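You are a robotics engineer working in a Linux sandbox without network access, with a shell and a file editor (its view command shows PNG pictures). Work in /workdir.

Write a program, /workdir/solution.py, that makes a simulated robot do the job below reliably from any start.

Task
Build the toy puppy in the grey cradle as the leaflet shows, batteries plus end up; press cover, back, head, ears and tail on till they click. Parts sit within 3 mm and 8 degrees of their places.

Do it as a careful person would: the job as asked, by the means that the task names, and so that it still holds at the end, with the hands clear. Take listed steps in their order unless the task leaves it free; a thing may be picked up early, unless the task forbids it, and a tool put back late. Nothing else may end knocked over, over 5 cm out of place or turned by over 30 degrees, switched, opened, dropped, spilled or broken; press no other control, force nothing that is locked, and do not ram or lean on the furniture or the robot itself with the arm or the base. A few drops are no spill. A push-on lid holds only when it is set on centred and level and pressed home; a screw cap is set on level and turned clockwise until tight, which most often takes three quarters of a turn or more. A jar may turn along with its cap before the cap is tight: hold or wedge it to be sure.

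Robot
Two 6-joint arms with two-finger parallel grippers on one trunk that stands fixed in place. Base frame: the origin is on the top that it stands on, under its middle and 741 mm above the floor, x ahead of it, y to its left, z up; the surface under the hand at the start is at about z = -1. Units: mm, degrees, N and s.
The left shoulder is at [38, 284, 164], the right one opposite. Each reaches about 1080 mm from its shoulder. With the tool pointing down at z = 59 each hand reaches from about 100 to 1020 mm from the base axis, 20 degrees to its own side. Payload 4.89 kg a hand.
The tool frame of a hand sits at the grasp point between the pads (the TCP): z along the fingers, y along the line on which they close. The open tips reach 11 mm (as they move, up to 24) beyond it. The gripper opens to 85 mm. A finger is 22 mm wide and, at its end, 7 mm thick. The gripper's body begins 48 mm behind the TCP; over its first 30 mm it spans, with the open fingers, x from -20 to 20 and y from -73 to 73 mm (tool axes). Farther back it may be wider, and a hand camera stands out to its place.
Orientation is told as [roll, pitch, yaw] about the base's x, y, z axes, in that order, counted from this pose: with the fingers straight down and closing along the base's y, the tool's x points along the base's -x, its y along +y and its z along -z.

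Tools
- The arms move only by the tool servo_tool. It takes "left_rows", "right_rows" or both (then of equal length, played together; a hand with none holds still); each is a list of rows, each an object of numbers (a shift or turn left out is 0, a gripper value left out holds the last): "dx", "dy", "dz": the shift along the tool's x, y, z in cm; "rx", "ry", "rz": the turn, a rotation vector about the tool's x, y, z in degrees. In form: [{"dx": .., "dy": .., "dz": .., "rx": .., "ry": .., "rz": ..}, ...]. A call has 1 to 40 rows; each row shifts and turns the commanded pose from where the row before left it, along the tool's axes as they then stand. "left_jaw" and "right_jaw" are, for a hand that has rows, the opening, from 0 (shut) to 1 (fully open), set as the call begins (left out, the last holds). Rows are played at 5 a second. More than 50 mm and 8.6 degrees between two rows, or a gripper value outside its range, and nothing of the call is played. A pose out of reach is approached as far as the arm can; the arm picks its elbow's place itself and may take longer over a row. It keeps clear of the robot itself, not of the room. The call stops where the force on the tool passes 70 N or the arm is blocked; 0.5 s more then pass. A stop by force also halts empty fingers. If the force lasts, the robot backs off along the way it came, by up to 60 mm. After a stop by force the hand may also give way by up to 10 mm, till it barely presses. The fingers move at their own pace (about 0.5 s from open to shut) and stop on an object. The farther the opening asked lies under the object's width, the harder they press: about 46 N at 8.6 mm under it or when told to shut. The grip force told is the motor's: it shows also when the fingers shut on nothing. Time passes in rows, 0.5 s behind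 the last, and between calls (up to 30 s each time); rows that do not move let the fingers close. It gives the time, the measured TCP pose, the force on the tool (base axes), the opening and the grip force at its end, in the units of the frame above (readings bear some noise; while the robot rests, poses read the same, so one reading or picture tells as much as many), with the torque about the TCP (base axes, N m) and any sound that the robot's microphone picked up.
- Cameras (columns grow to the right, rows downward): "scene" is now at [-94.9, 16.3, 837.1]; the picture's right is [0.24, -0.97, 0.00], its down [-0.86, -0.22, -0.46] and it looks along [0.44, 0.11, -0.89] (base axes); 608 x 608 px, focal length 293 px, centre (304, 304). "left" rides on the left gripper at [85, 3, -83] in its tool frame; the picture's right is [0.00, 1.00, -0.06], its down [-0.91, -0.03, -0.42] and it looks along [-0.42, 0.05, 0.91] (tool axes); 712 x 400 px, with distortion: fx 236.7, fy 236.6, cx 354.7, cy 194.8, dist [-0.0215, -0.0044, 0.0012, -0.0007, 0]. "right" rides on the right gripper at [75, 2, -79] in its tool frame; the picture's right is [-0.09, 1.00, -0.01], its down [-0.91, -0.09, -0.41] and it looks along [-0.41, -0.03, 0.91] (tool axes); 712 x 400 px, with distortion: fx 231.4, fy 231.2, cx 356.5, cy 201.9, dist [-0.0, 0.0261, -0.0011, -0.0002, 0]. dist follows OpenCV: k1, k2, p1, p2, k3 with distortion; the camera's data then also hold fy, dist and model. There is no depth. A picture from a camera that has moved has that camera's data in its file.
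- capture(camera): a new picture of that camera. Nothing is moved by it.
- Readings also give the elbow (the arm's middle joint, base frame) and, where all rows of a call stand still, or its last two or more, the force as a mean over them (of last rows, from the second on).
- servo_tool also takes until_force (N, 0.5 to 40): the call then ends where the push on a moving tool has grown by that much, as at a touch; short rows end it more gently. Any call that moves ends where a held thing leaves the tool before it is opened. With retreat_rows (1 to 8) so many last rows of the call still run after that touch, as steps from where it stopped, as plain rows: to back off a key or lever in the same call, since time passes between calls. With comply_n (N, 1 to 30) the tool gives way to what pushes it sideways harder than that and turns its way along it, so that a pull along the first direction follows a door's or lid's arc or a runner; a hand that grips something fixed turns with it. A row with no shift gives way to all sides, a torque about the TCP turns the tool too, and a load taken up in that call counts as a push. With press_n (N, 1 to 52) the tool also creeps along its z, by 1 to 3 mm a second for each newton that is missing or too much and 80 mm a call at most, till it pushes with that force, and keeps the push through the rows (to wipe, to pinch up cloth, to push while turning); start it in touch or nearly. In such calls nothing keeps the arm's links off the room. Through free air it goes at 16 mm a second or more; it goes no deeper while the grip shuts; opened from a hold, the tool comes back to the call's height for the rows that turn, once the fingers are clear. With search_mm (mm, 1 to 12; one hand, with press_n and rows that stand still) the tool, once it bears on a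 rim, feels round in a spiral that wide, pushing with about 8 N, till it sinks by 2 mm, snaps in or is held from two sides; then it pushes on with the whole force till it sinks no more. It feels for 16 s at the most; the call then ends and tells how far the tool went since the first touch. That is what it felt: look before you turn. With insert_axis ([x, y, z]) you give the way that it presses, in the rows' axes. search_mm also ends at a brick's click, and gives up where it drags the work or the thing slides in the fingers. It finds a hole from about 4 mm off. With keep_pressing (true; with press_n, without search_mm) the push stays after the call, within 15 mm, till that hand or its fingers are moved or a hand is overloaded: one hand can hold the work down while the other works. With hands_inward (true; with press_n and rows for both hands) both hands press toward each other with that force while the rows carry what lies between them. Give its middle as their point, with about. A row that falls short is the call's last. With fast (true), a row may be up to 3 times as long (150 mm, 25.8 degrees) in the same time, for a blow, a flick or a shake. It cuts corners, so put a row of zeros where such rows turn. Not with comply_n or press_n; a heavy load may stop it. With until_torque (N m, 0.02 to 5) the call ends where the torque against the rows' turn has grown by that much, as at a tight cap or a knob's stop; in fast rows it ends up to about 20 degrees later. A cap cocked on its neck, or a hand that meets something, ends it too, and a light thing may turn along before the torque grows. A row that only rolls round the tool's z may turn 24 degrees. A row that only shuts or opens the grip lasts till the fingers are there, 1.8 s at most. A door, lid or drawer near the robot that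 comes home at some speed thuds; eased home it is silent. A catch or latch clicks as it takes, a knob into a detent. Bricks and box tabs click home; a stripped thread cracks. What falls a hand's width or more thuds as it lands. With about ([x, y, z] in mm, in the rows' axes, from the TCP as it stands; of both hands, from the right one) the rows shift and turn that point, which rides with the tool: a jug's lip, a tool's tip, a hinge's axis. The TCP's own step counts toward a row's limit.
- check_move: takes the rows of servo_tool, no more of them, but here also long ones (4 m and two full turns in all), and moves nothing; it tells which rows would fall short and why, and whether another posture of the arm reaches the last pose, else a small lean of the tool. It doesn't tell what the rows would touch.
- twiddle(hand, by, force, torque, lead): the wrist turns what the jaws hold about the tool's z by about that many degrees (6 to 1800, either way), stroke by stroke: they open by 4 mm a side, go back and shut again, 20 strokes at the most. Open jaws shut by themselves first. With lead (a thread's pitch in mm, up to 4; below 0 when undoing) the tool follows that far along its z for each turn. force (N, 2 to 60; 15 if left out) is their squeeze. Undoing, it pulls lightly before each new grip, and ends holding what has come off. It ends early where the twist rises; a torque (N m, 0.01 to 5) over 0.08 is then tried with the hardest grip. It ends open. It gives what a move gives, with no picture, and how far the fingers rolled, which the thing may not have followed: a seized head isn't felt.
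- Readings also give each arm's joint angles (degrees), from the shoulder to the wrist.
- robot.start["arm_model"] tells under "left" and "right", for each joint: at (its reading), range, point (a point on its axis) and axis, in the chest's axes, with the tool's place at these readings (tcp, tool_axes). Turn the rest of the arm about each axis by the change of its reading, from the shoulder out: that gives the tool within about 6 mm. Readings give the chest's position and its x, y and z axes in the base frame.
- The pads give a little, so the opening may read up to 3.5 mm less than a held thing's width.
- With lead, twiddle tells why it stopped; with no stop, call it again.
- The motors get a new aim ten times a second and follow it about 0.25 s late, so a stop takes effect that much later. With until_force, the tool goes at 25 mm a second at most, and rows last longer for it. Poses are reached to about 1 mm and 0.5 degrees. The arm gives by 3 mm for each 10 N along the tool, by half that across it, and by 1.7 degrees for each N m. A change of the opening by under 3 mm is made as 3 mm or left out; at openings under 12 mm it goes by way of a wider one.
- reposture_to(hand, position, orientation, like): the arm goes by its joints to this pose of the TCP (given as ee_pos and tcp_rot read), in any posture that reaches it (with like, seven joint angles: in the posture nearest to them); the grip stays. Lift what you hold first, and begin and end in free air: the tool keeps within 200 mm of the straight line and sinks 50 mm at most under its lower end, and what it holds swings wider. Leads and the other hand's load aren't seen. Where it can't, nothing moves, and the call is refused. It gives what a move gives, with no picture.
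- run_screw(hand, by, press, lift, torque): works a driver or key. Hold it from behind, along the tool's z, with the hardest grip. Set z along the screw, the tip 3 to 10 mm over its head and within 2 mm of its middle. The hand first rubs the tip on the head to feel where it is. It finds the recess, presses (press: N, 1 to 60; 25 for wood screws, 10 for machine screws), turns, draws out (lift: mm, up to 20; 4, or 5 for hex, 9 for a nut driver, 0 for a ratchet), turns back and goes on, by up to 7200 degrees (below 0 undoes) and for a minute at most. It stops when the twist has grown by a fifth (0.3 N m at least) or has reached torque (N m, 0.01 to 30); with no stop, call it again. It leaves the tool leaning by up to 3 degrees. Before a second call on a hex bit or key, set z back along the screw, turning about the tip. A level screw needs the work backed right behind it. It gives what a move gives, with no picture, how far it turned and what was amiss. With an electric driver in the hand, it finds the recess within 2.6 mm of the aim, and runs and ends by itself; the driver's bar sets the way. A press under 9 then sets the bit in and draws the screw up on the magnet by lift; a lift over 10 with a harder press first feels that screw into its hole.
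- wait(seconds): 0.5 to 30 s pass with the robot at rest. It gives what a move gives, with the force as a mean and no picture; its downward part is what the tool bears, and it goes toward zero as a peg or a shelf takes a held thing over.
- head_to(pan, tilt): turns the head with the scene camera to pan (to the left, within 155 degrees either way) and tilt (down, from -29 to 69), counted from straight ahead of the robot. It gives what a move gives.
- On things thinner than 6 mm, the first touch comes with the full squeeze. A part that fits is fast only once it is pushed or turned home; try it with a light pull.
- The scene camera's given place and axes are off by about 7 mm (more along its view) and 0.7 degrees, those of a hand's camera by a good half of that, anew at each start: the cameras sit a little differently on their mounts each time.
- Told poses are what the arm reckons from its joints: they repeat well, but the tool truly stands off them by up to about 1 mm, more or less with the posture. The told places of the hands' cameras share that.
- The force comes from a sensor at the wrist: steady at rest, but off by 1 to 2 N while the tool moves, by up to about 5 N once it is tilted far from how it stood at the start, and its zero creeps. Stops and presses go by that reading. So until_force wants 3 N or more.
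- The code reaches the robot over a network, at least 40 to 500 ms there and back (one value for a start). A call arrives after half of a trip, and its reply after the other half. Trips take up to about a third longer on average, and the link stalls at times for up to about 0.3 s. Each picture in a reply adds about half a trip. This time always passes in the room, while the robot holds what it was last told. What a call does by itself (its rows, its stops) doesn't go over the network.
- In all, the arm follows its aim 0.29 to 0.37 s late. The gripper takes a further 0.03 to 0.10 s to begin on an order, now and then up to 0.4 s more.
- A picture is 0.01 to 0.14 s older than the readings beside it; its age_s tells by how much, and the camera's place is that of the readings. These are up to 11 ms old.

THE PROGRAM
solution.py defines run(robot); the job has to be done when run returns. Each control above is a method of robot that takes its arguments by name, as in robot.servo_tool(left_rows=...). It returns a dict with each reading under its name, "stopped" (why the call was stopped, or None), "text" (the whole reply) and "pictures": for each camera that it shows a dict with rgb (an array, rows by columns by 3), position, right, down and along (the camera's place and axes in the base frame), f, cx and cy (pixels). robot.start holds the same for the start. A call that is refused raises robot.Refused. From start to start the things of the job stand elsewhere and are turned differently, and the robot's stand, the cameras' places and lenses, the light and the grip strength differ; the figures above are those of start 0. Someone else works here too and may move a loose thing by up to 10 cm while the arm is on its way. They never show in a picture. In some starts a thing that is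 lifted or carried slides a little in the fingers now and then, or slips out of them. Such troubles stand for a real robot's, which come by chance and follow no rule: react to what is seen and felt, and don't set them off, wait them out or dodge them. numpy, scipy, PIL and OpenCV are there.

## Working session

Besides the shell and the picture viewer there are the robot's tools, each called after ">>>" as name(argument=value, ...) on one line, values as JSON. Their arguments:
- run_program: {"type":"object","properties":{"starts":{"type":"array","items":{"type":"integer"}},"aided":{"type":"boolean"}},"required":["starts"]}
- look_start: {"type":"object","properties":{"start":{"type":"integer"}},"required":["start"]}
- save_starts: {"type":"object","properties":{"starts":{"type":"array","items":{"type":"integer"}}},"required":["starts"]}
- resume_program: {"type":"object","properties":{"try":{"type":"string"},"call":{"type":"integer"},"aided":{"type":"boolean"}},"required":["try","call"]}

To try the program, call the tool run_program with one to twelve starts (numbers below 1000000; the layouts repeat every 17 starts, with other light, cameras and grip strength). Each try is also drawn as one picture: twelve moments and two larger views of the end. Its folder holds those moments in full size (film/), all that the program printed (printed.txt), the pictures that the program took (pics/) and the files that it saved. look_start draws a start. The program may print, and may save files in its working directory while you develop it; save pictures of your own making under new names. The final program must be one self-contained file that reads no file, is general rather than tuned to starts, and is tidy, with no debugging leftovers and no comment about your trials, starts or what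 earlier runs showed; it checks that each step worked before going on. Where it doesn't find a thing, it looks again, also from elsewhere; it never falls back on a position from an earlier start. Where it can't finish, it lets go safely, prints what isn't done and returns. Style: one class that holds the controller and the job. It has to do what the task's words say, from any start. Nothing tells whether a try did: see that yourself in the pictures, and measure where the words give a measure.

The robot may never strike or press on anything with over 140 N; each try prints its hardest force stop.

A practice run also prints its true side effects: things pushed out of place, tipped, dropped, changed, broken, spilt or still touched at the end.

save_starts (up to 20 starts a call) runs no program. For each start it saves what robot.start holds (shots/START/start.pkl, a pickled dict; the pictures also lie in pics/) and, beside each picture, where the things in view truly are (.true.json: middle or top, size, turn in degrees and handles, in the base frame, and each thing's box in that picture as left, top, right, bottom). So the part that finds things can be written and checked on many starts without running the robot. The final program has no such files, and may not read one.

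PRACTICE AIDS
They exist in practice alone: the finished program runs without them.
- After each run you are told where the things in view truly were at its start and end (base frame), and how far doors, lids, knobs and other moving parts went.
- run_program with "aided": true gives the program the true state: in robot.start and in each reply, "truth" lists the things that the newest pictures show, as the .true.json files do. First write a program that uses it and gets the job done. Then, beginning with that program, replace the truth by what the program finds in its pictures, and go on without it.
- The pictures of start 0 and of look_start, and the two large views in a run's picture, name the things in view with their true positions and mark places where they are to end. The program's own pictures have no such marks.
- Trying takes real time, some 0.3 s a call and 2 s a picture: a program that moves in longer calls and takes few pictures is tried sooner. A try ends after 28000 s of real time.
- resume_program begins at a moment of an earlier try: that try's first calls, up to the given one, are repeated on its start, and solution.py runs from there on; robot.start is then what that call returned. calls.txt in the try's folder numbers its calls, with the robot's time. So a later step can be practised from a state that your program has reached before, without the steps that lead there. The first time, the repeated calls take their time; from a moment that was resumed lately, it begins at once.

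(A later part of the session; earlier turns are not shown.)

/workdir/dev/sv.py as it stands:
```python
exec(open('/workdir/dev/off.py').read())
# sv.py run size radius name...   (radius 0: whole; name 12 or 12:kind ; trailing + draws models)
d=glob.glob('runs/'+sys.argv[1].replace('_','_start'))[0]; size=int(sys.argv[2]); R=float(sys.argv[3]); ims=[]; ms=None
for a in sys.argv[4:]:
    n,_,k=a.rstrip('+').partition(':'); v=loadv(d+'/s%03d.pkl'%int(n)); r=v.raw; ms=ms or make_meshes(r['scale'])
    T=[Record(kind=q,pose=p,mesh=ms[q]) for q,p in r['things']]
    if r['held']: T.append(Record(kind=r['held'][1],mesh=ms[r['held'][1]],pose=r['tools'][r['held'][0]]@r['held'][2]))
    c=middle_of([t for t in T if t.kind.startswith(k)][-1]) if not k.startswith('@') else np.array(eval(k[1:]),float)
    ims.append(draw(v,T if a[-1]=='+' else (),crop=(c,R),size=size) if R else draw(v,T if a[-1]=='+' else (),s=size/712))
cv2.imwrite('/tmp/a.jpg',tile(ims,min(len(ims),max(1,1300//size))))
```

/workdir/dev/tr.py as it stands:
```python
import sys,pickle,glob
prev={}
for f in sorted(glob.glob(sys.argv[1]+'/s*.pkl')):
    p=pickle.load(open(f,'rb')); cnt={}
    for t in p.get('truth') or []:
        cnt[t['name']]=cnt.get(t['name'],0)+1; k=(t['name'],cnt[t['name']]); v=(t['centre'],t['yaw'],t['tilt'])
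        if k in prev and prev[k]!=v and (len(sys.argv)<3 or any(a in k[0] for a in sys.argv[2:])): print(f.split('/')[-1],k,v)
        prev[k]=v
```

>>> run_program(starts=[41,42,43,44,45,46,48,49], aided=true)

```text
start 41: the program ran to its end; ended at 1164 s after 449 calls; force stops 0; side effects: none; picture: runs/022_start41/film.png
truly, at the start (base frame, mm): belly shell middle [115.0, -205.0, 20.0], turned 97.0 degrees; tested gearbox middle [218.0, -258.0, 40.0], turned 11.0 degrees; green battery middle [423.0, 536.0, 25.0], turned -116.0 degrees; green battery middle [433.0, 454.0, 25.0], turned 12.0 degrees; left leg middle [262.0, 515.0, 39.0], turned -28.0 degrees; left leg middle [235.0, 463.0, 39.0], turned 74.0 degrees; right leg middle [335.0, 520.0, 39.0], turned -51.0 degrees; right leg middle [342.0, 434.0, 39.0], turned 9.0 degrees; red collar middle [424.0, 335.0, 3.0], turned -149.0 degrees; battery cover middle [415.0, 410.0, 9.0], turned -136.0 degrees; back shell middle [322.0, -191.0, 43.0], turned 88.0 degrees; puppy head middle [210.0, -121.0, 26.0], turned -82.0 degrees; brown ear middle [255.0, 361.0, 14.0], turned -172.0 degrees; brown ear middle [300.0, 375.0, 14.0], turned -176.0 degrees; puppy tail middle [345.0, 366.0, 23.0], turned 164.0 degrees; puppy leaflet middle [625.0, 212.0, 125.0], turned -94.0 degrees
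truly, at the end (base frame, mm): belly shell middle [292.0, 126.0, 67.0], turned -92.0 degrees; left leg middle [253.0, 76.0, 44.0], turned -93.0 degrees; left leg middle [257.0, 187.0, 44.0], turned -92.0 degrees; right leg middle [331.0, 184.0, 44.0], turned -92.0 degrees; right leg middle [326.0, 73.0, 44.0], turned -92.0 degrees; red collar middle [294.0, 184.0, 149.0], turned -141.0 degrees; back shell middle [292.0, 126.0, 122.0], turned -92.0 degrees; puppy head middle [295.0, 197.0, 182.0], turned -92.0 degrees; brown ear middle [308.0, 181.0, 218.0], turned -91.0 degrees; brown ear middle [280.0, 182.0, 218.0], turned -92.0 degrees; puppy tail middle [289.0, 59.0, 168.0], turned -93.0 degrees; limb tray middle [343.0, 433.0, 0.0], turned -93.0 degrees
The puppy is built.

start 42: the program ran to its end; ended at 1210 s after 457 calls; force stops 0; side effects: none; picture: runs/022_start42/film.png
truly, at the start (base frame, mm): belly shell middle [249.0, -395.0, 21.0], turned 88.0 degrees; tested gearbox middle [337.0, -462.0, 41.0], turned -33.0 degrees; green battery middle [436.0, 298.0, 26.0], turned -48.0 degrees; green battery middle [397.0, 226.0, 26.0], turned -57.0 degrees; left leg middle [313.0, 254.0, 39.0], turned -9.0 degrees; left leg middle [351.0, 297.0, 39.0], turned 35.0 degrees; right leg middle [273.0, 286.0, 39.0], turned -112.0 degrees; right leg middle [305.0, 359.0, 39.0], turned -180.0 degrees; red collar middle [357.0, 106.0, 5.0], turned 68.0 degrees; battery cover middle [412.0, 181.0, 10.0], turned -102.0 degrees; back shell middle [421.0, -414.0, 43.0], turned 83.0 degrees; puppy head middle [331.0, -329.0, 27.0], turned 124.0 degrees; brown ear middle [201.0, 254.0, 15.0], turned -144.0 degrees; brown ear middle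 [263.0, 192.0, 15.0], turned 178.0 degrees; puppy tail middle [303.0, 159.0, 24.0], turned -75.0 degrees; puppy leaflet middle [614.0, -204.0, 124.0], turned -83.0 degrees
truly, at the end (base frame, mm): belly shell middle [326.0, -83.0, 66.0], turned -89.0 degrees; left leg middle [291.0, -133.0, 44.0], turned -89.0 degrees; left leg middle [289.0, -27.0, 44.0], turned -88.0 degrees; right leg middle [362.0, -132.0, 44.0], turned -89.0 degrees; right leg middle [360.0, -26.0, 44.0], turned -89.0 degrees; red collar middle [326.0, -27.0, 144.0], turned 137.0 degrees; back shell middle [326.0, -83.0, 119.0], turned -89.0 degrees; puppy head middle [325.0, -15.0, 176.0], turned -89.0 degrees; brown ear middle [338.0, -30.0, 211.0], turned 92.0 degrees; brown ear middle [312.0, -30.0, 211.0], turned 86.0 degrees; puppy tail middle [326.0, -148.0, 164.0], turned -91.0 degrees; body tray middle [337.0, -407.0, 3.0], turned -95.0 degrees
The puppy is built.

start 43: the program ran to its end; ended at 1266 s after 505 calls; force stops 0; side effects: none; picture: runs/022_start43/film.png
truly, at the start (base frame, mm): belly shell middle [262.0, 311.0, 21.0], turned 102.0 degrees; tested gearbox middle [361.0, 249.0, 38.0], turned -128.0 degrees; green battery middle [425.0, -113.0, 25.0], turned 135.0 degrees; green battery middle [419.0, -164.0, 25.0], turned -140.0 degrees; left leg middle [345.0, -115.0, 37.0], turned 142.0 degrees; left leg middle [325.0, -218.0, 37.0], turned 69.0 degrees; right leg middle [247.0, -152.0, 37.0], turned -139.0 degrees; right leg middle [228.0, -219.0, 37.0], turned 131.0 degrees; red collar middle [423.0, -307.0, 6.0], turned -89.0 degrees; battery cover middle [445.0, -234.0, 11.0], turned -144.0 degrees; back shell middle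 [411.0, 352.0, 41.0], turned 107.0 degrees; puppy head middle [316.0, 420.0, 26.0], turned 172.0 degrees; brown ear middle [214.0, -284.0, 16.0], turned -165.0 degrees; brown ear middle [312.0, -260.0, 16.0], turned 7.0 degrees; puppy tail middle [364.0, -265.0, 24.0], turned 52.0 degrees; puppy leaflet middle [608.0, -94.0, 121.0], turned -85.0 degrees
truly, at the end (base frame, mm): belly shell middle [300.0, 26.0, 61.0], turned -89.0 degrees; left leg middle [269.0, -20.0, 41.0], turned -89.0 degrees; left leg middle [267.0, 77.0, 41.0], turned -88.0 degrees; right leg middle [331.0, 79.0, 41.0], turned -89.0 degrees; right leg middle [332.0, -18.0, 41.0], turned -89.0 degrees; red collar middle [299.0, 77.0, 133.0], turned 41.0 degrees; back shell middle [300.0, 26.0, 110.0], turned -89.0 degrees; puppy head middle [299.0, 88.0, 162.0], turned -89.0 degrees; brown ear middle [312.0, 75.0, 193.0], turned -87.0 degrees; brown ear middle [287.0, 74.0, 194.0], turned 94.0 degrees; puppy tail middle [301.0, -33.0, 150.0], turned -89.0 degrees; body tray middle [340.0, 327.0, 4.0], turned -69.0 degrees
right leg: it has slid too far in the fingers; trying again
back: it slipped out of the fingers; trying again
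The puppy is built.

start 44: the program ran to its end; ended at 1441 s after 483 calls; force stops 0; side effects: none; picture: runs/022_start44/film.png
truly, at the start (base frame, mm): belly shell middle [149.0, 191.0, 18.0], turned 90.0 degrees; tested gearbox middle [247.0, 161.0, 38.0], turned -144.0 degrees; green battery middle [459.0, -337.0, 23.0], turned -142.0 degrees; green battery middle [423.0, -380.0, 23.0], turned -106.0 degrees; left leg middle [352.0, -384.0, 37.0], turned -102.0 degrees; left leg middle [228.0, -358.0, 37.0], turned 144.0 degrees; right leg middle [378.0, -307.0, 37.0], turned -79.0 degrees; right leg middle [281.0, -292.0, 37.0], turned -86.0 degrees; red collar middle [364.0, -501.0, 1.0], turned 17.0 degrees; battery cover middle [418.0, -438.0, 7.0], turned 99.0 degrees; back shell middle [337.0, 202.0, 41.0], turned 103.0 degrees; puppy head middle [243.0, 294.0, 24.0], turned -154.0 degrees; brown ear middle [209.0, -429.0, 12.0], turned 9.0 degrees; brown ear middle [254.0, -458.0, 12.0], turned 6.0 degrees; puppy tail middle [323.0, -460.0, 21.0], turned -69.0 degrees; puppy leaflet middle [632.0, -135.0, 129.0], turned -90.0 degrees
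truly, at the end (base frame, mm): belly shell middle [310.0, -82.0, 66.0], turned -89.0 degrees; left leg middle [272.0, -22.0, 42.0], turned -89.0 degrees; left leg middle [274.0, -134.0, 42.0], turned -89.0 degrees; right leg middle [346.0, -20.0, 42.0], turned -87.0 degrees; right leg middle [349.0, -133.0, 42.0], turned -88.0 degrees; red collar middle [309.0, -23.0, 148.0], turned -171.0 degrees; back shell middle [310.0, -82.0, 121.0], turned -89.0 degrees; puppy head middle [309.0, -11.0, 181.0], turned -89.0 degrees; brown ear middle [323.0, -26.0, 218.0], turned -90.0 degrees; brown ear middle [295.0, -26.0, 218.0], turned -90.0 degrees; puppy tail middle [311.0, -150.0, 168.0], turned -88.0 degrees; limb tray middle [328.0, -397.0, -2.0], turned -114.0 degrees
collar: it is no longer where it was; trying again
The puppy is built.

start 45: the program ran to its end; ended at 1205 s after 495 calls; force stops 0; side effects: none; picture: runs/022_start45/film.png
truly, at the start (base frame, mm): belly shell middle [233.0, 258.0, 18.0], turned 96.0 degrees; tested gearbox middle [305.0, 186.0, 36.0], turned -166.0 degrees; green battery middle [431.0, -182.0, 23.0], turned 83.0 degrees; green battery middle [403.0, -237.0, 23.0], turned -136.0 degrees; left leg middle [334.0, -271.0, 35.0], turned -162.0 degrees; left leg middle [338.0, -223.0, 35.0], turned 107.0 degrees; right leg middle [261.0, -220.0, 35.0], turned -69.0 degrees; right leg middle [249.0, -305.0, 35.0], turned -96.0 degrees; red collar middle [412.0, -384.0, 4.0], turned -176.0 degrees; battery cover middle [399.0, -304.0, 8.0], turned 41.0 degrees; back shell middle [388.0, 237.0, 39.0], turned 75.0 degrees; puppy head middle [315.0, 299.0, 23.0], turned -123.0 degrees; brown ear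 middle [321.0, -338.0, 13.0], turned -37.0 degrees; puppy tail middle [364.0, -369.0, 21.0], turned -100.0 degrees; puppy leaflet middle [616.0, 85.0, 134.0], turned -83.0 degrees; limb tray middle [331.0, -291.0, 2.0], turned -92.0 degrees
truly, at the end (base frame, mm): belly shell middle [312.0, -7.0, 59.0], turned -83.0 degrees; left leg middle [273.0, 41.0, 39.0], turned -83.0 degrees; left leg middle [285.0, -56.0, 39.0], turned -84.0 degrees; right leg middle [338.0, 49.0, 39.0], turned -83.0 degrees; right leg middle [350.0, -48.0, 39.0], turned -83.0 degrees; red collar middle [305.0, 45.0, 132.0], turned -38.0 degrees; back shell middle [312.0, -7.0, 108.0], turned -83.0 degrees; puppy head middle [304.0, 55.0, 161.0], turned -82.0 degrees; brown ear middle [318.0, 43.0, 193.0], turned 102.0 degrees; brown ear middle [294.0, 40.0, 193.0], turned 97.0 degrees; puppy tail middle [319.0, -66.0, 149.0], turned -83.0 degrees
collar: it is no longer where it was; trying again
The puppy is built.

start 46: the program ran to its end; ended at 2530 s after 889 calls; force stops 0; side effects: none; picture: runs/022_start46/film.png
truly, at the start (base frame, mm): belly shell middle [265.0, 405.0, 20.0], turned -133.0 degrees; tested gearbox middle [313.0, 321.0, 37.0], turned -26.0 degrees; green battery middle [385.0, -169.0, 24.0], turned 89.0 degrees; green battery middle [384.0, -221.0, 24.0], turned -38.0 degrees; left leg middle [284.0, -174.0, 36.0], turned -26.0 degrees; left leg middle [174.0, -242.0, 37.0], turned 124.0 degrees; right leg middle [205.0, -167.0, 36.0], turned -78.0 degrees; right leg middle [252.0, -247.0, 36.0], turned 6.0 degrees; red collar middle [338.0, -357.0, 5.0], turned 138.0 degrees; battery cover middle [370.0, -292.0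, 10.0], turned -32.0 degrees; back shell middle [403.0, 325.0, 40.0], turned 63.0 degrees; puppy head middle [369.0, 420.0, 25.0], turned -118.0 degrees; brown ear middle [209.0, -320.0, 15.0], turned 41.0 degrees; puppy tail middle [278.0, -317.0, 23.0], turned 32.0 degrees; body tray middle [331.0, 361.0, 3.0], turned -124.0 degrees
truly, at the end (base frame, mm): belly shell middle [306.0, 64.0, 60.0], turned -95.0 degrees; left leg middle [277.0, 119.0, 40.0], turned -95.0 degrees; left leg middle [270.0, 22.0, 40.0], turned -94.0 degrees; right leg middle [343.0, 114.0, 40.0], turned -95.0 degrees; right leg middle [335.0, 17.0, 40.0], turned -94.0 degrees; back shell middle [306.0, 64.0, 108.0], turned -95.0 degrees; puppy head middle [311.0, 126.0, 161.0], turned -94.0 degrees; brown ear middle [323.0, 111.0, 192.0], turned 87.0 degrees; brown ear middle [298.0, 113.0, 193.0], turned 84.0 degrees; puppy tail middle [301.0, 6.0, 149.0], turned -95.0 degrees; body tray middle [331.0, 361.0, 3.0], turned -124.0 degrees
belly: it is no longer where it was; trying again
right leg: it has slid too far in the fingers; trying again
right leg: it has slid too far in the fingers; trying again
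right leg: it has slid too far in the fingers; trying again
right leg: it has slid too far in the fingers; trying again
right leg: it has slid too far in the fingers; trying again
right leg: it does not sit on its seat; trying again
right leg: it does not sit on its seat; trying again
right leg: it is no longer where it was; trying again
right leg: it does not sit on its seat; trying again
right leg: it does not sit on its seat; trying again
right leg: it is no longer where it was; trying again
back: it is no longer where it was; trying again
ear: the left hand did not get to its place; trying again
The puppy is built.

start 48: the program ran to its end; ended at 1229 s after 455 calls; force stops 0; side effects: none; picture: runs/022_start48/film.png
truly, at the start (base frame, mm): belly shell middle [211.0, 245.0, 15.0], turned -83.0 degrees; tested gearbox middle [292.0, 225.0, 34.0], turned -158.0 degrees; green battery middle [399.0, -275.0, 20.0], turned 124.0 degrees; green battery middle [443.0, -298.0, 20.0], turned 9.0 degrees; left leg middle [261.0, -352.0, 33.0], turned -69.0 degrees; left leg middle [343.0, -289.0, 33.0], turned -132.0 degrees; right leg middle [297.0, -410.0, 33.0], turned 138.0 degrees; right leg middle [339.0, -368.0, 33.0], turned 178.0 degrees; red collar middle [474.0, -396.0, -1.0], turned 58.0 degrees; battery cover middle [445.0, -356.0, 4.0], turned -50.0 degrees; back shell middle [370.0, 278.0, 37.0], turned 96.0 degrees; puppy head middle [284.0, 345.0, 21.0], turned 93.0 degrees; brown ear middle [308.0, -500.0, 9.0], turned 167.0 degrees; brown ear middle [357.0, -428.0, 9.0], turned 117.0 degrees; puppy tail middle [413.0, -427.0, 18.0], turned 92.0 degrees; puppy leaflet middle [641.0, -137.0, 116.0], turned -89.0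 degrees
truly, at the end (base frame, mm): belly shell middle [310.0, -74.0, 60.0], turned -85.0 degrees; left leg middle [279.0, -126.0, 38.0], turned -85.0 degrees; left leg middle [269.0, -21.0, 38.0], turned -83.0 degrees; right leg middle [339.0, -14.0, 38.0], turned -84.0 degrees; right leg middle [350.0, -120.0, 38.0], turned -85.0 degrees; red collar middle [305.0, -18.0, 138.0], turned -168.0 degrees; back shell middle [310.0, -74.0, 113.0], turned -85.0 degrees; puppy head middle [304.0, -7.0, 170.0], turned -85.0 degrees; brown ear middle [319.0, -20.0, 205.0], turned 97.0 degrees; brown ear middle [292.0, -22.0, 205.0], turned -85.0 degrees; puppy tail middle [315.0, -139.0, 159.0], turned -84.0 degrees; limb tray middle [369.0, -376.0, -3.0], turned -63.0 degrees
The puppy is built.

start 49: the program ran to its end; ended at 1220 s after 452 calls; force stops 0; side effects: none; picture: runs/022_start49/film.png
truly, at the start (base frame, mm): belly shell middle [226.0, -414.0, 19.0], turned 89.0 degrees; green battery middle [393.0, 280.0, 24.0], turned -43.0 degrees; green battery middle [365.0, 213.0, 24.0], turned 143.0 degrees; left leg middle [271.0, 280.0, 37.0], turned -179.0 degrees; left leg middle [280.0, 209.0, 37.0], turned 118.0 degrees; right leg middle [200.0, 298.0, 37.0], turned -101.0 degrees; right leg middle [176.0, 190.0, 37.0], turned -135.0 degrees; red collar middle [374.0, 79.0, 3.0], turned -125.0 degrees; battery cover middle [360.0, 139.0, 8.0], turned 57.0 degrees; back shell middle [389.0, -386.0, 41.0], turned 81.0 degrees; puppy head middle [317.0, -309.0, 25.0], turned 158.0 degrees; brown ear middle [212.0, 119.0, 13.0], turned 129.0 degrees; puppy tail middle [301.0, 121.0, 22.0], turned -178.0 degrees; puppy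 leaflet middle [582.0, -182.0, 119.0], turned -84.0 degrees
truly, at the end (base frame, mm): belly shell middle [287.0, -123.0, 63.0], turned -90.0 degrees; left leg middle [252.0, -68.0, 41.0], turned -90.0 degrees; left leg middle [253.0, -173.0, 41.0], turned -90.0 degrees; right leg middle [322.0, -172.0, 41.0], turned -89.0 degrees; right leg middle [322.0, -68.0, 41.0], turned -90.0 degrees; red collar middle [287.0, -68.0, 140.0], turned -135.0 degrees; back shell middle [287.0, -123.0, 115.0], turned -90.0 degrees; puppy head middle [287.0, -56.0, 171.0], turned -90.0 degrees; brown ear middle [301.0, -70.0, 206.0], turned 92.0 degrees; brown ear middle [275.0, -70.0, 206.0], turned 92.0 degrees; puppy tail middle [287.0, -187.0, 159.0], turned -90.0 degrees; body tray middle [308.0, -408.0, 1.0], turned -91.0 degrees
The puppy is built.
```

```bash
cd /workdir && python3 dev/sm.py runs/022_* | cut -c1-170
```

```text
== runs/022_start41
#91 battery TRACK battery first 2.25 best 2.52 stereo 2.54 2.54 [-0. 0.2 0.2] [-0.2 -0.8 0.]
worst [0.9 1.8 1.8] co22 ba22 ta30 he28 ea22 ea16
== runs/022_start42
#116 battery TRACK battery first 2.32 best 2.66 stereo 2.35 2.36 [0.3 0.1 -0.1] [0.1 -0.5 -0.]
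#247 right leg LINE [2.61] [0.7 0.1 -0.1] [0.1 -0. -0.2]
#386 ear INSERT touch:5.6 touch:5.6 touch:6.8 touch:6.0 touch:5.8 touch:7.2 touch:7.2 touch:5.6 touch:7.1 touch:7.1 touch:6.6 touch:7.2 touch:7.2 touch:7.1 touch:5.6 8(8)
worst [1.3 1.5 1.8] co24 ba22 ta37 he28 ea19 ea16
== runs/022_start43
#42 belly TRACK belly first 1.72 best 1.72 stereo 1.67 1.67 [-0.4 -0.1 3.6] [-0.4 -0.7 -0.1]
#42 belly TRACK belly first 1.89 best 1.89 stereo 1.83 1.85 [-0.5 0. 3.7] [-0.2 -2.3 -0.1]
#98 battery LINE [1.43, 1.45, 1.68, 0.99, 1.35] [2.4 -0.2 -1.8] [0.2 -0.3 0.]
#98 battery INSERT touch:33.3 touch:33.4 touch:33.3 touch:33.4 touch:1.9 8(8):1.8 1(2):1.8 [-0.1 -0.5]
#152 cover TRACK cover first 0.76 best 0.90 stereo 1.06 1.09 [0.3 -0.4 -0.6] [0.1 0.8 -0.3]
#233 right leg #252 t640 r 8 [342.1 75.4 87.4] lean [-0.6 11.2] yaw -179.6 err [0.7 0.8 -8.7] F [-0.81 -2.3 5.69] w 27.5 {'press_n': 8.2} NOT
#233 right leg INSERT touch:8.8 8(6):0.1 1(2):0.2 [0.6 0.8]
#258 right leg TROUBLE #270 RuntimeError('it has slid too far in the fingers')
#258 right leg SURVEY [405. -150. 37.] ['right leg']
#258 right leg SURVEYED [] [('tai', 1.55), ('col', 1.7), ('ear', 1.9)]
#309 back TROUBLE #320 RuntimeError('it slipped out of the fingers')
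#309 back SURVEY [371. 199. 89.] ['back']
#309 back SURVEYED [] [('lef', 2.21), ('rig', 1.99)]
#439 ear INSERT touch:6.5 touch:6.5 touch:1.4 8(9):1.1 10(11):1.1 17(17):0.7 24(24):-0.1* 1(5):0.1 [-0.7 -0.6]
#469 ear INSERT touch:6.6 touch:6.9 touch:1.4 8(8):1.1 10(10):1.1 17(16):0.9 24(22):-0.4* 1(4):0.1 [0.8 -0.7]
worst [1.8 1.8 1.5] co23 ba22 ta23 he20 ea24 ea22
== runs/022_start44
#42 belly #61 t222 l 8 [308.9 -46. 94.4] lean [-38.5 -1.8] yaw 91.5 err [0.1 0.4 -9.9] F [-1.19 0.41 2.99] w 62.3 {'press_n': 8.0} NOT
#42 belly INSERT touch:10.4 8(3):0.5 1(1):1.3 [-0.3 0.4]
#142 cover TRACK cover first 1.05 best 1.20 stereo 1.31 1.32 [-0.4 -0.3 0.5] [0.2 -0.6 -0.1]
#331 collar TROUBLE #334 RuntimeError('it is no longer where it was')
#331 collar SURVEY [364. -501. 3.] ['collar']
#331 collar SURVEYED [] [('ear', 2.88), ('ear', 2.52)]
#342 collar TRACK collar first 2.70 best 2.75 stereo 2.81 2.99 [-1.9 -0.3 2.6] [-0. -0.7 0.]
#397 ear LINE [2.31, 2.26, 1.79, 1.94, 0.92] [-1.2 -0.3 1.] [0.1 -1.4 -0.3]
#426 ear TRACK ear first 1.63 best 1.85 stereo 2.04 2.22 [-1.6 -0.5 2.7] [-7.4 -1.1 -2.1]
#426 ear SURVEY [405. -435. 13.] ['ear']
#426 ear SURVEYED [] []
worst [1.  1.5 2. ] co23 ba36 ta23 he20 ea23 ea23
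== runs/022_start45
#42 belly #61 t182 l 8 [311.4 -7.9 87.3] lean [-12. -1.4] yaw 96.4 err [0.3 0.3 -8.1] F [-1.35 1.44 4.71] w 54.8 {'press_n': 8.0} NOT
#42 belly INSERT touch:8.2 8(5):0.1 1(1):0.2 [0.4 0.2]
#92 battery LINE [2.11, 1.6, 2.04, 1.19, 1.65] [1. -0.6 -1.1] [0.3 -0.1 -0.]
#330 collar TROUBLE #333 RuntimeError('it is no longer where it was')
#330 collar SURVEY [413. -384. 3.] ['collar']
#330 collar SURVEYED [] [('ear', 2.01)]
#341 collar LINE [2.02, 1.94, 1.81, 1.65, 1.62] [-0.2 -0.3 0.1] [-0. -2.7 0.]
#425 ear TRACK ear first 1.33 best 1.67 [-0.3 -0.3 -0.2] [0.1 1.3 -1.5]
#425 ear INSERT touch:5.7 touch:5.7 touch:5.7 touch:5.5 touch:5.5 touch:4.8 touch:5.9 touch:5.6 touch:4.6 touch:5.8 touch:5.9 touch:6.1 touch:5.8 touch:5.7 touch:4.8 8(8)
#425 ear INSERT touch:4.7 touch:4.7 touch:4.7 touch:4.7 touch:6.2 touch:4.8 touch:6.6 touch:6.4 touch:6.4 touch:6.0 touch:6.3 touch:6.4 touch:6.2 touch:6.3 touch:4.8 8(6)
worst [1.1 1.6 1.8] co23 ba36 ta29 he35 ea23 ea15
== runs/022_start46
#42 belly TROUBLE #45 RuntimeError('it is no longer where it was')
#42 belly SURVEY [265. 406. 20.] ['belly']
#42 belly SURVEYED [] [('bac', 2.27), ('gea', 1.93), ('hea', 2.12)]
#54 belly #72 t243 l 8 [310.3 63.9 96.1] lean [0.9 12.1] yaw -3.9 err [0.1 -0.3 -8.3] F [-1.72 1.15 3.97] w 42.2 {'press_n': 8.0} NOT
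#54 belly INSERT touch:7.6 8(4):-0.7 1(1):-0.7 [0.1 -0.2]
#103 battery INSERT touch:32.1 touch:0.6 8(7):0.5 1(2):0.6 [0.6 0.7]
#154 cover TRACK cover first 0.88 best 1.03 stereo 1.02 1.06 [-0.2 -0.2 -0.] [-0.1 0.2 0.5]
#154 cover TRACK cover first 1.42 best 1.42 stereo 1.31 1.31 [0.9 -0. -0.2] [0.1 -3.8 -0.3]
#238 right leg INSERT touch:9.2 8(7):9.1 14(13):9.0 22(19):5.4 1(3):5.9 [2.6 0.7]
#238 right leg TRACK right leg first 0.86 best 2.37 stereo 0.83 2.27 [-0.6 -0. -0.] [-0.2 -11.8 0.7]
#238 right leg TROUBLE #266 RuntimeError('it has slid too far in the fingers')
#238 right leg SURVEY [450. 135. 31.] ['right leg']
#238 right leg SURVEYED [] [('gea', 0.95)]
#285 right leg INSERT touch:16.0 touch:15.8 touch:16.2 touch:16.2 touch:15.6 touch:10.1 8(7):9.0 14(13):8.5 22(19):4.7 1(4):5.7 [3.4 0.4]
#285 right leg TRACK right leg first 2.66 best 2.92 stereo 2.62 2.79 [-0.6 0. -0.5] [-0. 11.3 0.2]
#285 right leg TROUBLE #317 RuntimeError('it has slid too far in the fingers')
#285 right leg SURVEY [450. 0. 33.] ['right leg']
#285 right leg SURVEYED [] [('rig', 2.08), ('gea', 1.72)]
#334 right leg INSERT touch:9.9 8(7):8.6 14(13):8.6 22(19):5.5 1(3):6.1 [2.1 0.8]
#334 right leg TRACK right leg first 1.25 best 2.43 stereo 1.27 2.43 [0.5 -0.1 -1.] [0. -8.4 -0.1]
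#334 right leg TROUBLE #361 RuntimeError('it has slid too far in the fingers')
#334 right leg SURVEY [450. 135. 33.] ['right leg']
#334 right leg SURVEYED [] [('rig', 2.31), ('gea', 1.0)]
#378 right leg INSERT touch:9.5 8(7):8.8 14(13):8.6 22(19):6.1 1(4):6.4 [2.1 0.9]
#378 right leg TRACK right leg first 2.63 best 2.77 stereo 2.70 2.72 [-0.2 0.1 -0.5] [0.3 7.8 -0.]
#378 right leg TROUBLE #404 RuntimeError('it has slid too far in the fingers')
#378 right leg SURVEY [450. 135. 33.] ['right leg']
#378 right leg SURVEYED [] [('rig', 2.37), ('gea', 1.9)]
#421 right leg LINE [2.37, 2.31, 2.37, 2.16, 2.29] [0.2 -0.3 -1.1] [2.9 0.1 -0.1]
#421 right leg INSERT touch:9.1 8(7):8.9 14(13):8.6 22(19):5.0 1(3):5.5 [2.5 0.9]
#421 right leg TRACK right leg first 0.97 best 2.43 stereo 0.85 2.42 [0.9 0.1 -1.5] [0.6 -12.1 -0.]
#421 right leg TROUBLE #448 RuntimeError('it has slid too far in the fingers')
#421 right leg SURVEY [451. 0. 33.] ['right leg']
#421 right leg SURVEYED [] [('rig', 2.25), ('gea', 0.83)]
#465 right leg LINE [2.54, 2.11, 2.53, 1.6, 2.15] [0.2 0.5 -1.1] [-2.4 0.2 -1.2]
#465 right leg INSERT touch:4.1 8(5):-0.6 1(2):-0.5 [2.6 -0.7]
#465 right leg INSPECT right leg False [-0.6 -3. -0.4] [0.2 -0.3 0.3] [2.61, 1.55, 1.46]
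#465 right leg TROUBLE #490 RuntimeError('it does not sit on its seat')
#465 right leg SURVEY [346. 113. 40.] []
#465 right leg SURVEYED [] [('rig', 2.24), ('rig', 2.47), ('gea', 0.85), ('lef', 0.83), ('lef', 1.43)]
#501 right leg INSERT touch:12.0 touch:11.6 touch:11.2 touch:11.0 touch:13.8 touch:10.3 8(3):4.8 14(9):0.1 1(2):0.2 [2.9 -0.8]
#501 right leg INSPECT right leg False [-0.9 -3.3 -0.6] [0. -0.5 1.2] [2.47, 1.3, 1.26]
#501 right leg TROUBLE #531 RuntimeError('it does not sit on its seat')
#501 right leg SURVEY [347. 112. 40.] []
#501 right leg SURVEYED [] [('rig', 2.46), ('rig', 2.54), ('gea', 0.85), ('lef', 1.04), ('lef', 1.07)]
#541 right leg TROUBLE #546 RuntimeError('it is no longer where it was')
#541 right leg SURVEY [347. 112. 40.] ['right leg']
#541 right leg SURVEYED [] [('rig', 2.37), ('gea', 0.86), ('lef', 0.79), ('lef', 0.96)]
#555 right leg INSERT touch:9.0 8(4):4.1 14(9):0.0 1(3):0.2 [2.7 0.]
#555 right leg INSPECT right leg False [-0.2 -3.8 -0.2] [0.2 -0.3 0.7] [2.43, 1.49, 1.21]
#555 right leg TROUBLE #580 RuntimeError('it does not sit on its seat')
#555 right leg SURVEY [346. 113. 40.] []
#555 right leg SURVEYED [] [('rig', 2.52), ('rig', 2.61), ('gea', 0.97), ('lef', 0.89), ('lef', 1.1)]
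#590 right leg INSERT touch:8.7 8(4):5.6 14(8):-0.3 1(3):0.0 [2.5 0.2]
#590 right leg INSPECT right leg False [1.6 -3.7 -0.8] [0.1 0.4 1.3] [2.32, 1.97, 1.71]
#590 right leg TROUBLE #615 RuntimeError('it does not sit on its seat')
#590 right leg SURVEY [346. 114. 41.] []
#590 right leg SURVEYED [] [('rig', 2.41), ('rig', 2.33), ('gea', 0.83), ('lef', 1.16), ('lef', 1.09)]
#625 right leg TROUBLE #630 RuntimeError('it is no longer where it was')
#625 right leg SURVEY [347. 115. 40.] ['right leg']
#625 right leg SURVEYED [] [('rig', 2.34), ('gea', 0.84), ('lef', 1.0), ('lef', 1.26)]
#688 back TROUBLE #691 RuntimeError('it is no longer where it was')
#688 back SURVEY [403. 325. 39.] ['back']
#688 back SURVEYED [] [('hea', 2.25)]
#811 ear #815 t2306 l 34 [209.4 -320.1 75.3] lean [0. 0.] yaw 131.6 err [-5.7 0.5 1.] F [-0.1 -0.8 -1.3] w 75.8 NOT
#811 ear TROUBLE #815 RuntimeError('the left hand did not get to its place')
#811 ear SURVEY [209. -320. 15.] []
#811 ear SURVEYED [] [('ear', 2.65), ('ear', 2.22)]
worst [4.1 1.8 1.9] co16 ba28 ta23 he26 ea16 ea22
== runs/022_start48
#42 belly INSERT touch:10.6 8(5):9.4 14(7):1.7 1(1):1.6 [-0.3 -0.1]
#144 cover TRACK cover first 1.10 best 1.23 stereo 1.36 1.36 [-0.3 -0.1 0.] [-0.3 -0.7 -0.4]
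#199 left leg LINE [2.09, 2.1, 1.95, 1.98, 1.9] [-1.1 -0.1 1.1] [0.3 -0.4 -0.4]
#226 right leg TRACK right leg first 1.68 best 2.15 stereo 1.84 2.35 [0.2 -0.1 -0.3] [5.6 2. 0.3]
#307 tail INSERT touch:1.1 8(8):0.9 10(10):0.9 17(16):0.8 24(24):0.7 31(30):0.7 38(37):-1.5 45(41):-6.2* 1(8):-5.1* [0.4 0.2]
#338 collar TRACK collar first 1.94 best 1.94 stereo 1.93 1.93 [-1. -0.1 0.9] [0. -1.3 -0.]
worst [1.6 1.9 1.7] co16 ba22 ta41 he27 ea23 ea22
== runs/022_start49
#66 gearbox #85 t253 r 8 [286.5 -105.2 132.] lean [-0.2 1.1] yaw 89.8 err [0.3 0.4 -7.3] F [3.59 0.19 1.31] w 40.0 {'press_n': 8.3} NOT
#66 gearbox #86 t256 r 8 [286.8 -104.8 124.7] lean [-0.2 0.7] yaw 89.7 err [0.4 0. -10.] F [2.31 -1.2 7.9] w 40.0 {'press_n': 14.3} NOT
#66 gearbox INSERT touch:17.3 8(1):10.0 14(8):0.0 1(2):0.0 [0.7 0.5]
#117 battery INSERT touch:33.4 touch:33.4 touch:33.5 touch:33.5 touch:33.5 touch:-0.6 8(8):-0.6 1(2):-0.6 [0.8 -0.8]
#175 left leg TRACK left leg first 2.26 best 2.28 stereo 2.26 2.37 [-0.8 -0.3 -0.9] [-3.8 0.4 -0.5]
#308 tail INSPECT tail True [-0.7 -1.5 0.8] [0.4 -0.1 0.3] [1.98, 1.95, 1.8] snap
#337 collar TRACK collar first 1.93 best 1.96 stereo 1.88 1.92 [-1.5 -0.6 1.3] [-0. 0.2 0.1]
#364 head INSERT touch:9.5 8(6):7.8 10(9):7.2 17(15):5.6 24(23):4.6 31(29):3.7 38(37):2.6 45(39):-5.6* 1(6):-5.4 [0.4 0.6]
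worst [1.8 2.8 1.4] co23 ba36 ta30 he39 ea16 ea24
```

```bash
cd /workdir && awk '/PLAN #238/,/TROUBLE #266/' runs/022_start46/log.txt | awk '{$1=$1};1' | cut -c1-175; grep -E "^(PLAN|INSPECT)" runs/022_start46/log.txt | awk '{$1=$1};1' | cut -c1-170 | head -32; python3 dev/tr.py runs/022_start46 gearbox belly | tail -8
```

```text
PLAN #238 t668 cpu158 right leg [ 255.2 -245.9 1. ] [ -0. -0. -174.6] right cost 3.8 [-0. -7. 75.2] lean [0. 0.] yaw 90.0 w 28.0 open 46.0
#239 t678 l 20 [400. 560. 360.] lean [0. 0.] yaw 0.0 err [-0.2 -0.1 0.1] F [-0.03 0.33 -0.45] w 75.8
#240 t683 r 21 [ 254.6 -238.9 121.2] lean [0. 0.] yaw -84.6 err [-0.7 0.3 -1.3] F [-1.05 -0.74 -0.41] w 75.8
look s081 right #241
fit right leg s081 x [-0. -0.6 0. 0. 0. -0.4] e 0.53 c 0.96 m 2.74
cand right leg [([252.0, -247.0, 36.0], 1.0, 2.73), ([258.0, -246.0, 36.0], 1.0, 1.82)]
fit right leg s081 x [-0.2 -0.3 0. 0. 0. -0.6] e 0.57 c 0.92 m 2.87
fit tail s081 x [-0. -1.1 0. 0. 0. -1.5] e 0.58 c 0.89 m 1.82
fit collar s081 x [ 0.4 -1.4 0. 0. 0. 0. ] e 0.63 c 0.85 m 3.07
fit ear s081 x [-0.3 -1.1 0. 0. 0. -0.6] e 0.56 c 0.94 m 2.38
fit ear s081 x [-0.5 -0.9 0. 0. 0. 0.1] e 0.58 c 0.91 m 2.42
#242 t685 r 1 [ 254.6 -239.5 115.9] lean [0. 0.] yaw -85.0 err [-0.1 0.1 0. ] F [-0.2 -0.7 -0.6] w 45.9
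#243 t688 r 8 [ 254.6 -239.5 76.2] lean [0. 0.] yaw -85.0 err [-0. -0.1 -0.4] F [-0.5 -0.4 -0.4] w 45.9 {'until_force': 5}
look s082 right #244
fit right leg s082 x [-0. -0.1 0. 0. 0. 0.2] e 0.50 c 0.96 m 2.56
#245 t690 r 4 [ 254.6 -239.6 75.8] lean [ 0. -0.2] yaw -84.9 err [0.1 0. 0.3] F [-0.33 -0.57 -0.17] w 28.1
#246 t692 r 3 [ 254.7 -239.6 88.1] lean [ 0. -0.1] yaw -84.9 err [-0.2 0.3 -0.1] F [-0.4 -0.3 -0.6] w 28.1 {'until_force': 20}
#247 t693 r 2 [ 254.5 -239.3 98. ] lean [ 0. -0.1] yaw -84.9 err [-0.1 -0.1 0. ] F [-0.1 -0.3 -0.6] w 28.1
look s083 right #248
track right leg first 2.74 best 2.74 [0. 0. 0.] [ 0. -0. 0.]
#250 t706 r 45 [363.2 108.6 207. ] lean [ 0. -0.4] yaw 175.7 err [ 0.4 -0.6 1.8] F [-0.07 0.26 -0.48] w 28.1
look s084 right #251
track right leg first 2.47 best 2.50 [0. 0. 0.] [ 0. -0. 0.]
#252 t713 r 23 [363.2 108.6 97. ] lean [ 0. -0.4] yaw 175.7 err [ 1.4 -0.2 -1.2] F [-0.4 -0.2 -0.2] w 28.1 {'until_force': 5}
look s085 right #253
#254 t719 l 17 [322.2 244.5 182.8] lean [-43.5 -11.6] yaw -75.0 err [2.3 0.1 0. ] F [-2.21 -0.98 -2.65] w 75.8
look s086 left #255
right leg s085,s086 x [ 0.7 -0.1 0. 0.2 0.2 -0.6] e 0.51 c 0.90 m 2.52 slack [-0.9 -0. -0. ]
LINE [2.52, 2.46, 2.53, 2.3, 2.47] [ 0.7 -0.1 0. ] [ 0.2 0.2 -0.6]
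#256 t724 r 8 [348.9 109.4 96.9] lean [-0.2 -0.1] yaw 175.1 err [-0.5 0.4 -0.1] F [-0.1 0. -0.5] w 28.1 {'until_force': 5}
#257 t726 r 15 [348.9 109.4 75.9] lean [-0.2 -0.1] yaw 175.1 err [ 0.3 0.9 13.2] F [-0.3 0.3 0.4] w 28.1 {'until_force': 5} NOT stopped in row 11 (right hand): FORCE; the comm
#258 t729 r 8 [348.9 109.4 89.1] lean [-0.2 -0.1] yaw 175.1 err [ 0.5 0.6 -0.1] F [-0.31 1.49 7.16] w 28.1 {'press_n': 8.0}
#259 t732 r 8 [349.4 110. 89. ] lean [-0.1 -0.2] yaw 175.0 err [ 0.6 0. -0.1] F [ 0.01 0.33 13.27] w 28.1 {'press_n': 14.0}
#260 t734 r 8 [350. 110. 88.9] lean [-0.1 0. ] yaw 175.1 err [ 2.3 0.3 -3.6] F [ 3.35 -0.21 18.87] w 28.1 {'press_n': 22.0}
#261 t736 r 8 [352.3 110.3 85.3] lean [-0. -0.4] yaw 175.1 err [-0.8 -0.2 0.5] F [6.61 4.15 3.33] w 27.8 {'press_n': 1.0}
INSERT touch:9.2 8(7):9.1 14(13):9.0 22(19):5.4 1(3):5.9 [2.6 0.7]
#262 t738 r 3 [351.5 110.1 95.8] lean [-0.2 -0.9] yaw 175.0 err [-0.4 -0.8 -1.6] F [ 4.9 0.7 -2.4] w 27.8
#263 t740 r 4 [364.6 108.4 95.8] lean [ 0.1 -0.2] yaw 175.6 err [-2.3 -0.5 -1.9] F [-0.2 -0.5 -0.5] w 27.8
look s087 right #264
#265 t744 l 5 [320.4 244.1 180.8] lean [-43.5 -11.6] yaw -75.0 err [-0. 0.2 -0.1] F [-1.3 -0.86 -2.6 ] w 75.8
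look s088 left #266
TRACK right leg first 0.86 best 2.37 stereo 0.83 2.27 [-0.6 -0. -0. ] [ -0.2 -11.8 0.7]
TROUBLE #266 RuntimeError('it has slid too far in the fingers')
PLAN #42 t106 cpu39 belly [265.3 405.7 0.5] [ 0. 0. 46.6] left cost 14.0 [-0. -3.6 47.6] lean [12. -0.] yaw 90.0 w 41.9 open 59.9
PLAN #54 t169 cpu73 belly [265.1 405.6 0.8] [ 0. 0. 46.4] left cost 14.1 [ 0. -3.6 47.6] lean [12. 0.] yaw -90.0 w 41.9 open 59.9
INSPECT belly True [-0.4 -0.4 0.3] [-0.4 -0.2 -0.1] [2.38, 2.38, 2.37]
PLAN #78 t250 cpu83 gearbox [310.9 322.5 0.5] [ -0. -0. -115.8] left cost 0.1 [ 0. 2.1 62.8] lean [0. 0.] yaw 0.0 w 37.2 open 55.2
INSPECT gearbox True [-0.7 -0.3 -0.2] [ 0.1 0.1 -0.1] [2.07, 1.64, 0.96]
PLAN #103 t313 cpu94 battery [ 383.6 -221. 0.8] [0. 0. 0.] right cost 0.8 [-4. 0. 58.1] lean [0. 0.] yaw 0.0 w 13.2 open 31.2
INSPECT battery True [1. 0. 0.5] [-0.2 0.1 0. ] [1.96, 1.74, 1.11]
PLAN #129 t375 cpu115 battery [ 385.1 -169.7 0.7] [0. 0. 0.] right cost 1.9 [-4. 0. 61.1] lean [0. 0.] yaw 0.0 w 13.2 open 31.2
INSPECT battery True [-0.3 -0.4 0.1] [0.1 0.7 0. ] [2.02, 1.94, 0.73]
PLAN #154 t445 cpu120 cover [ 370. -291.8 0.8] [ 0. 0. 148.] right cost 3.1 [ 7. 0. 29.9] lean [0. 0.] yaw 0.0 w 37.3 open 55.3
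INSPECT cover True [-0.1 -0.4 0. ] [ 0.2 0.6 -0.4] [2.04, 2.02, 1.13] snap
PLAN #186 t531 cpu139 left leg [ 286.3 -176.8 1. ] [ 0. 0. 153.9] right cost 3.4 [ 0. 7. 75.2] lean [0. 0.] yaw 90.0 w 28.0 open 46.0
INSPECT left leg True [-0.6 0.3 -1. ] [ 0.4 -1.3 0. ] [2.38, 2.19, 1.56]
PLAN #212 t601 cpu148 left leg [ 173. -238.8 0.9] [ 0. 0. -55.9] right cost 3.9 [-0. 7. 75.2] lean [0. 0.] yaw -90.0 w 28.0 open 46.0
INSPECT left leg True [-0.6 -0.9 0.8] [-0.3 -0.1 -0. ] [2.4, 2.42, 2.05]
PLAN #238 t668 cpu158 right leg [ 255.2 -245.9 1. ] [ -0. -0. -174.6] right cost 3.8 [-0. -7. 75.2] lean [0. 0.] yaw 90.0 w 28.0 open 46.0
PLAN #285 t809 cpu189 right leg [ 206.5 -169.9 1.1] [ 0. 0. 102.3] right cost 4.0 [ 0. -7. 75.2] lean [0. 0.] yaw -90.0 w 28.0 open 46.0
PLAN #334 t946 cpu223 right leg [449.5 133.8 -3.5] [ 0. 0. -89.8] left cost 4.0 [-0. -7. 75.2] lean [0. 0.] yaw 90.0 w 28.0 open 46.0
PLAN #378 t1081 cpu257 right leg [450.3 138. -3.5] [ 0. 0. -89.3] left cost 4.0 [ 0. -7. 75.2] lean [0. 0.] yaw -90.0 w 28.0 open 46.0
PLAN #421 t1203 cpu288 right leg [452.3 -3.2 -3.3] [ 0. 0. 90.5] right cost 4.7 [-0. -7. 75.2] lean [0. 0.] yaw 90.0 w 28.0 open 46.0
PLAN #465 t1332 cpu315 right leg [450. 3. -3.4] [ 0. 0. -89.] left cost 4.7 [-0. -7. 75.2] lean [0. 0.] yaw 90.0 w 28.0 open 46.0
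INSPECT right leg False [-0.6 -3. -0.4] [ 0.2 -0.3 0.3] [2.61, 1.55, 1.46]
PLAN #501 t1431 cpu328 right leg [346.7 109.5 4.3] [ 0.1 -0.5 86.2] left cost 5.6 [-0. -7.1 75.2] lean [ 0.2 -0. ] yaw 90.0 w 28.0 open 46.0
INSPECT right leg False [-0.9 -3.3 -0.6] [ 0. -0.5 1.2] [2.47, 1.3, 1.26]
PLAN #541 t1532 cpu340 right leg [347.1 109.4 4.1] [ 0.2 -0.8 87.1] left cost 5.2 [ 0. -7.1 75.2] lean [0.4 0. ] yaw -90.0 w 28.0 open 46.0
PLAN #555 t1568 cpu357 right leg [346.9 109.2 3.6] [ 0. 0. 86.5] left cost 9.4 [ -0. -15.5 74.2] lean [25. -0.] yaw 90.0 w 28.0 open 46.0
INSPECT right leg False [-0.2 -3.8 -0.2] [ 0.2 -0.3 0.7] [2.43, 1.49, 1.21]
PLAN #590 t1670 cpu371 right leg [347.5 109.8 4.5] [ 0.2 -0.5 86.7] left cost 9.2 [ 0. -15.5 74.2] lean [25.2 0. ] yaw -90.0 w 28.0 open 46.0
INSPECT right leg False [ 1.6 -3.7 -0.8] [0.1 0.4 1.3] [2.32, 1.97, 1.71]
PLAN #625 t1759 cpu384 right leg [347.6 111.2 4. ] [-0.5 -0. 87.2] left cost 9.9 [ 0. -7.1 75.2] lean [0.3 0. ] yaw -90.0 w 28.0 open 46.0
PLAN #639 t1797 cpu401 right leg [347.5 110.8 3.6] [ 0. 0. 86.3] left cost 10.9 [-0. -7. 75.2] lean [0. 0.] yaw 90.0 w 28.0 open 46.0
INSPECT right leg True [0. 0.7 0.5] [ 0.2 -0.2 0.4] [2.69, 2.71, 1.58]
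s233.pkl ('tested gearbox', 1) ([307.0, 81.0, 83.0], 176.0, 0)
s241.pkl ('belly shell', 1) ([306.0, 65.0, 60.0], -94.0, 0)
s241.pkl ('tested gearbox', 1) ([306.0, 81.0, 83.0], 176.0, 0)
s249.pkl ('tested gearbox', 1) ([306.0, 82.0, 83.0], 176.0, 0)
s257.pkl ('belly shell', 1) ([306.0, 64.0, 60.0], -95.0, 0)
s257.pkl ('tested gearbox', 1) ([308.0, 81.0, 83.0], 174.0, 0)
s269.pkl ('belly shell', 1) ([306.0, 65.0, 60.0], -95.0, 0)
s277.pkl ('belly shell', 1) ([306.0, 64.0, 60.0], -95.0, 0)
```

```bash
cd /workdir && python3 dev/sv.py 022_46 320 50 085+ 086+ 086 089+; grep -n "INSPECT right leg False" -B4 runs/022_start46/log.txt | grep look | head -2; python3 dev/tr.py runs/022_start46 gearbox belly | head -20
```

```text
721-   look s152 left #489
722-   look s153 right #490
s025.pkl ('belly shell', 1) ([266.0, 404.0, 81.0], -133.0, 0)
s026.pkl ('belly shell', 1) ([305.0, 65.0, 107.0], -94.0, 0)
s027.pkl ('belly shell', 1) ([306.0, 65.0, 86.0], -94.0, 0)
s029.pkl ('belly shell', 1) ([307.0, 64.0, 60.0], -94.0, 0)
s033.pkl ('tested gearbox', 1) ([313.0, 321.0, 60.0], -26.0, 0)
s034.pkl ('tested gearbox', 1) ([308.0, 80.0, 140.0], 176.0, 1)
s035.pkl ('tested gearbox', 1) ([308.0, 80.0, 130.0], 176.0, 1)
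s037.pkl ('tested gearbox', 1) ([307.0, 80.0, 83.0], 176.0, 0)
s045.pkl ('belly shell', 1) ([306.0, 65.0, 60.0], -93.0, 0)
s045.pkl ('tested gearbox', 1) ([307.0, 81.0, 83.0], 176.0, 0)
s053.pkl ('tested gearbox', 1) ([307.0, 82.0, 83.0], 176.0, 0)
s063.pkl ('belly shell', 1) ([306.0, 64.0, 60.0], -93.0, 0)
s063.pkl ('tested gearbox', 1) ([307.0, 81.0, 83.0], 176.0, 0)
s071.pkl ('belly shell', 1) ([306.0, 64.0, 60.0], -94.0, 0)
s071.pkl ('tested gearbox', 1) ([308.0, 81.0, 83.0], 175.0, 0)
s079.pkl ('belly shell', 1) ([306.0, 64.0, 60.0], -93.0, 0)
s079.pkl ('tested gearbox', 1) ([307.0, 81.0, 83.0], 176.0, 0)
s087.pkl ('belly shell', 1) ([306.0, 64.0, 65.0], -92.0, 3)
s087.pkl ('tested gearbox', 1) ([306.0, 80.0, 88.0], 177.0, 3)
s089.pkl ('tested gearbox', 1) ([305.0, 80.0, 88.0], 177.0, 3)
```

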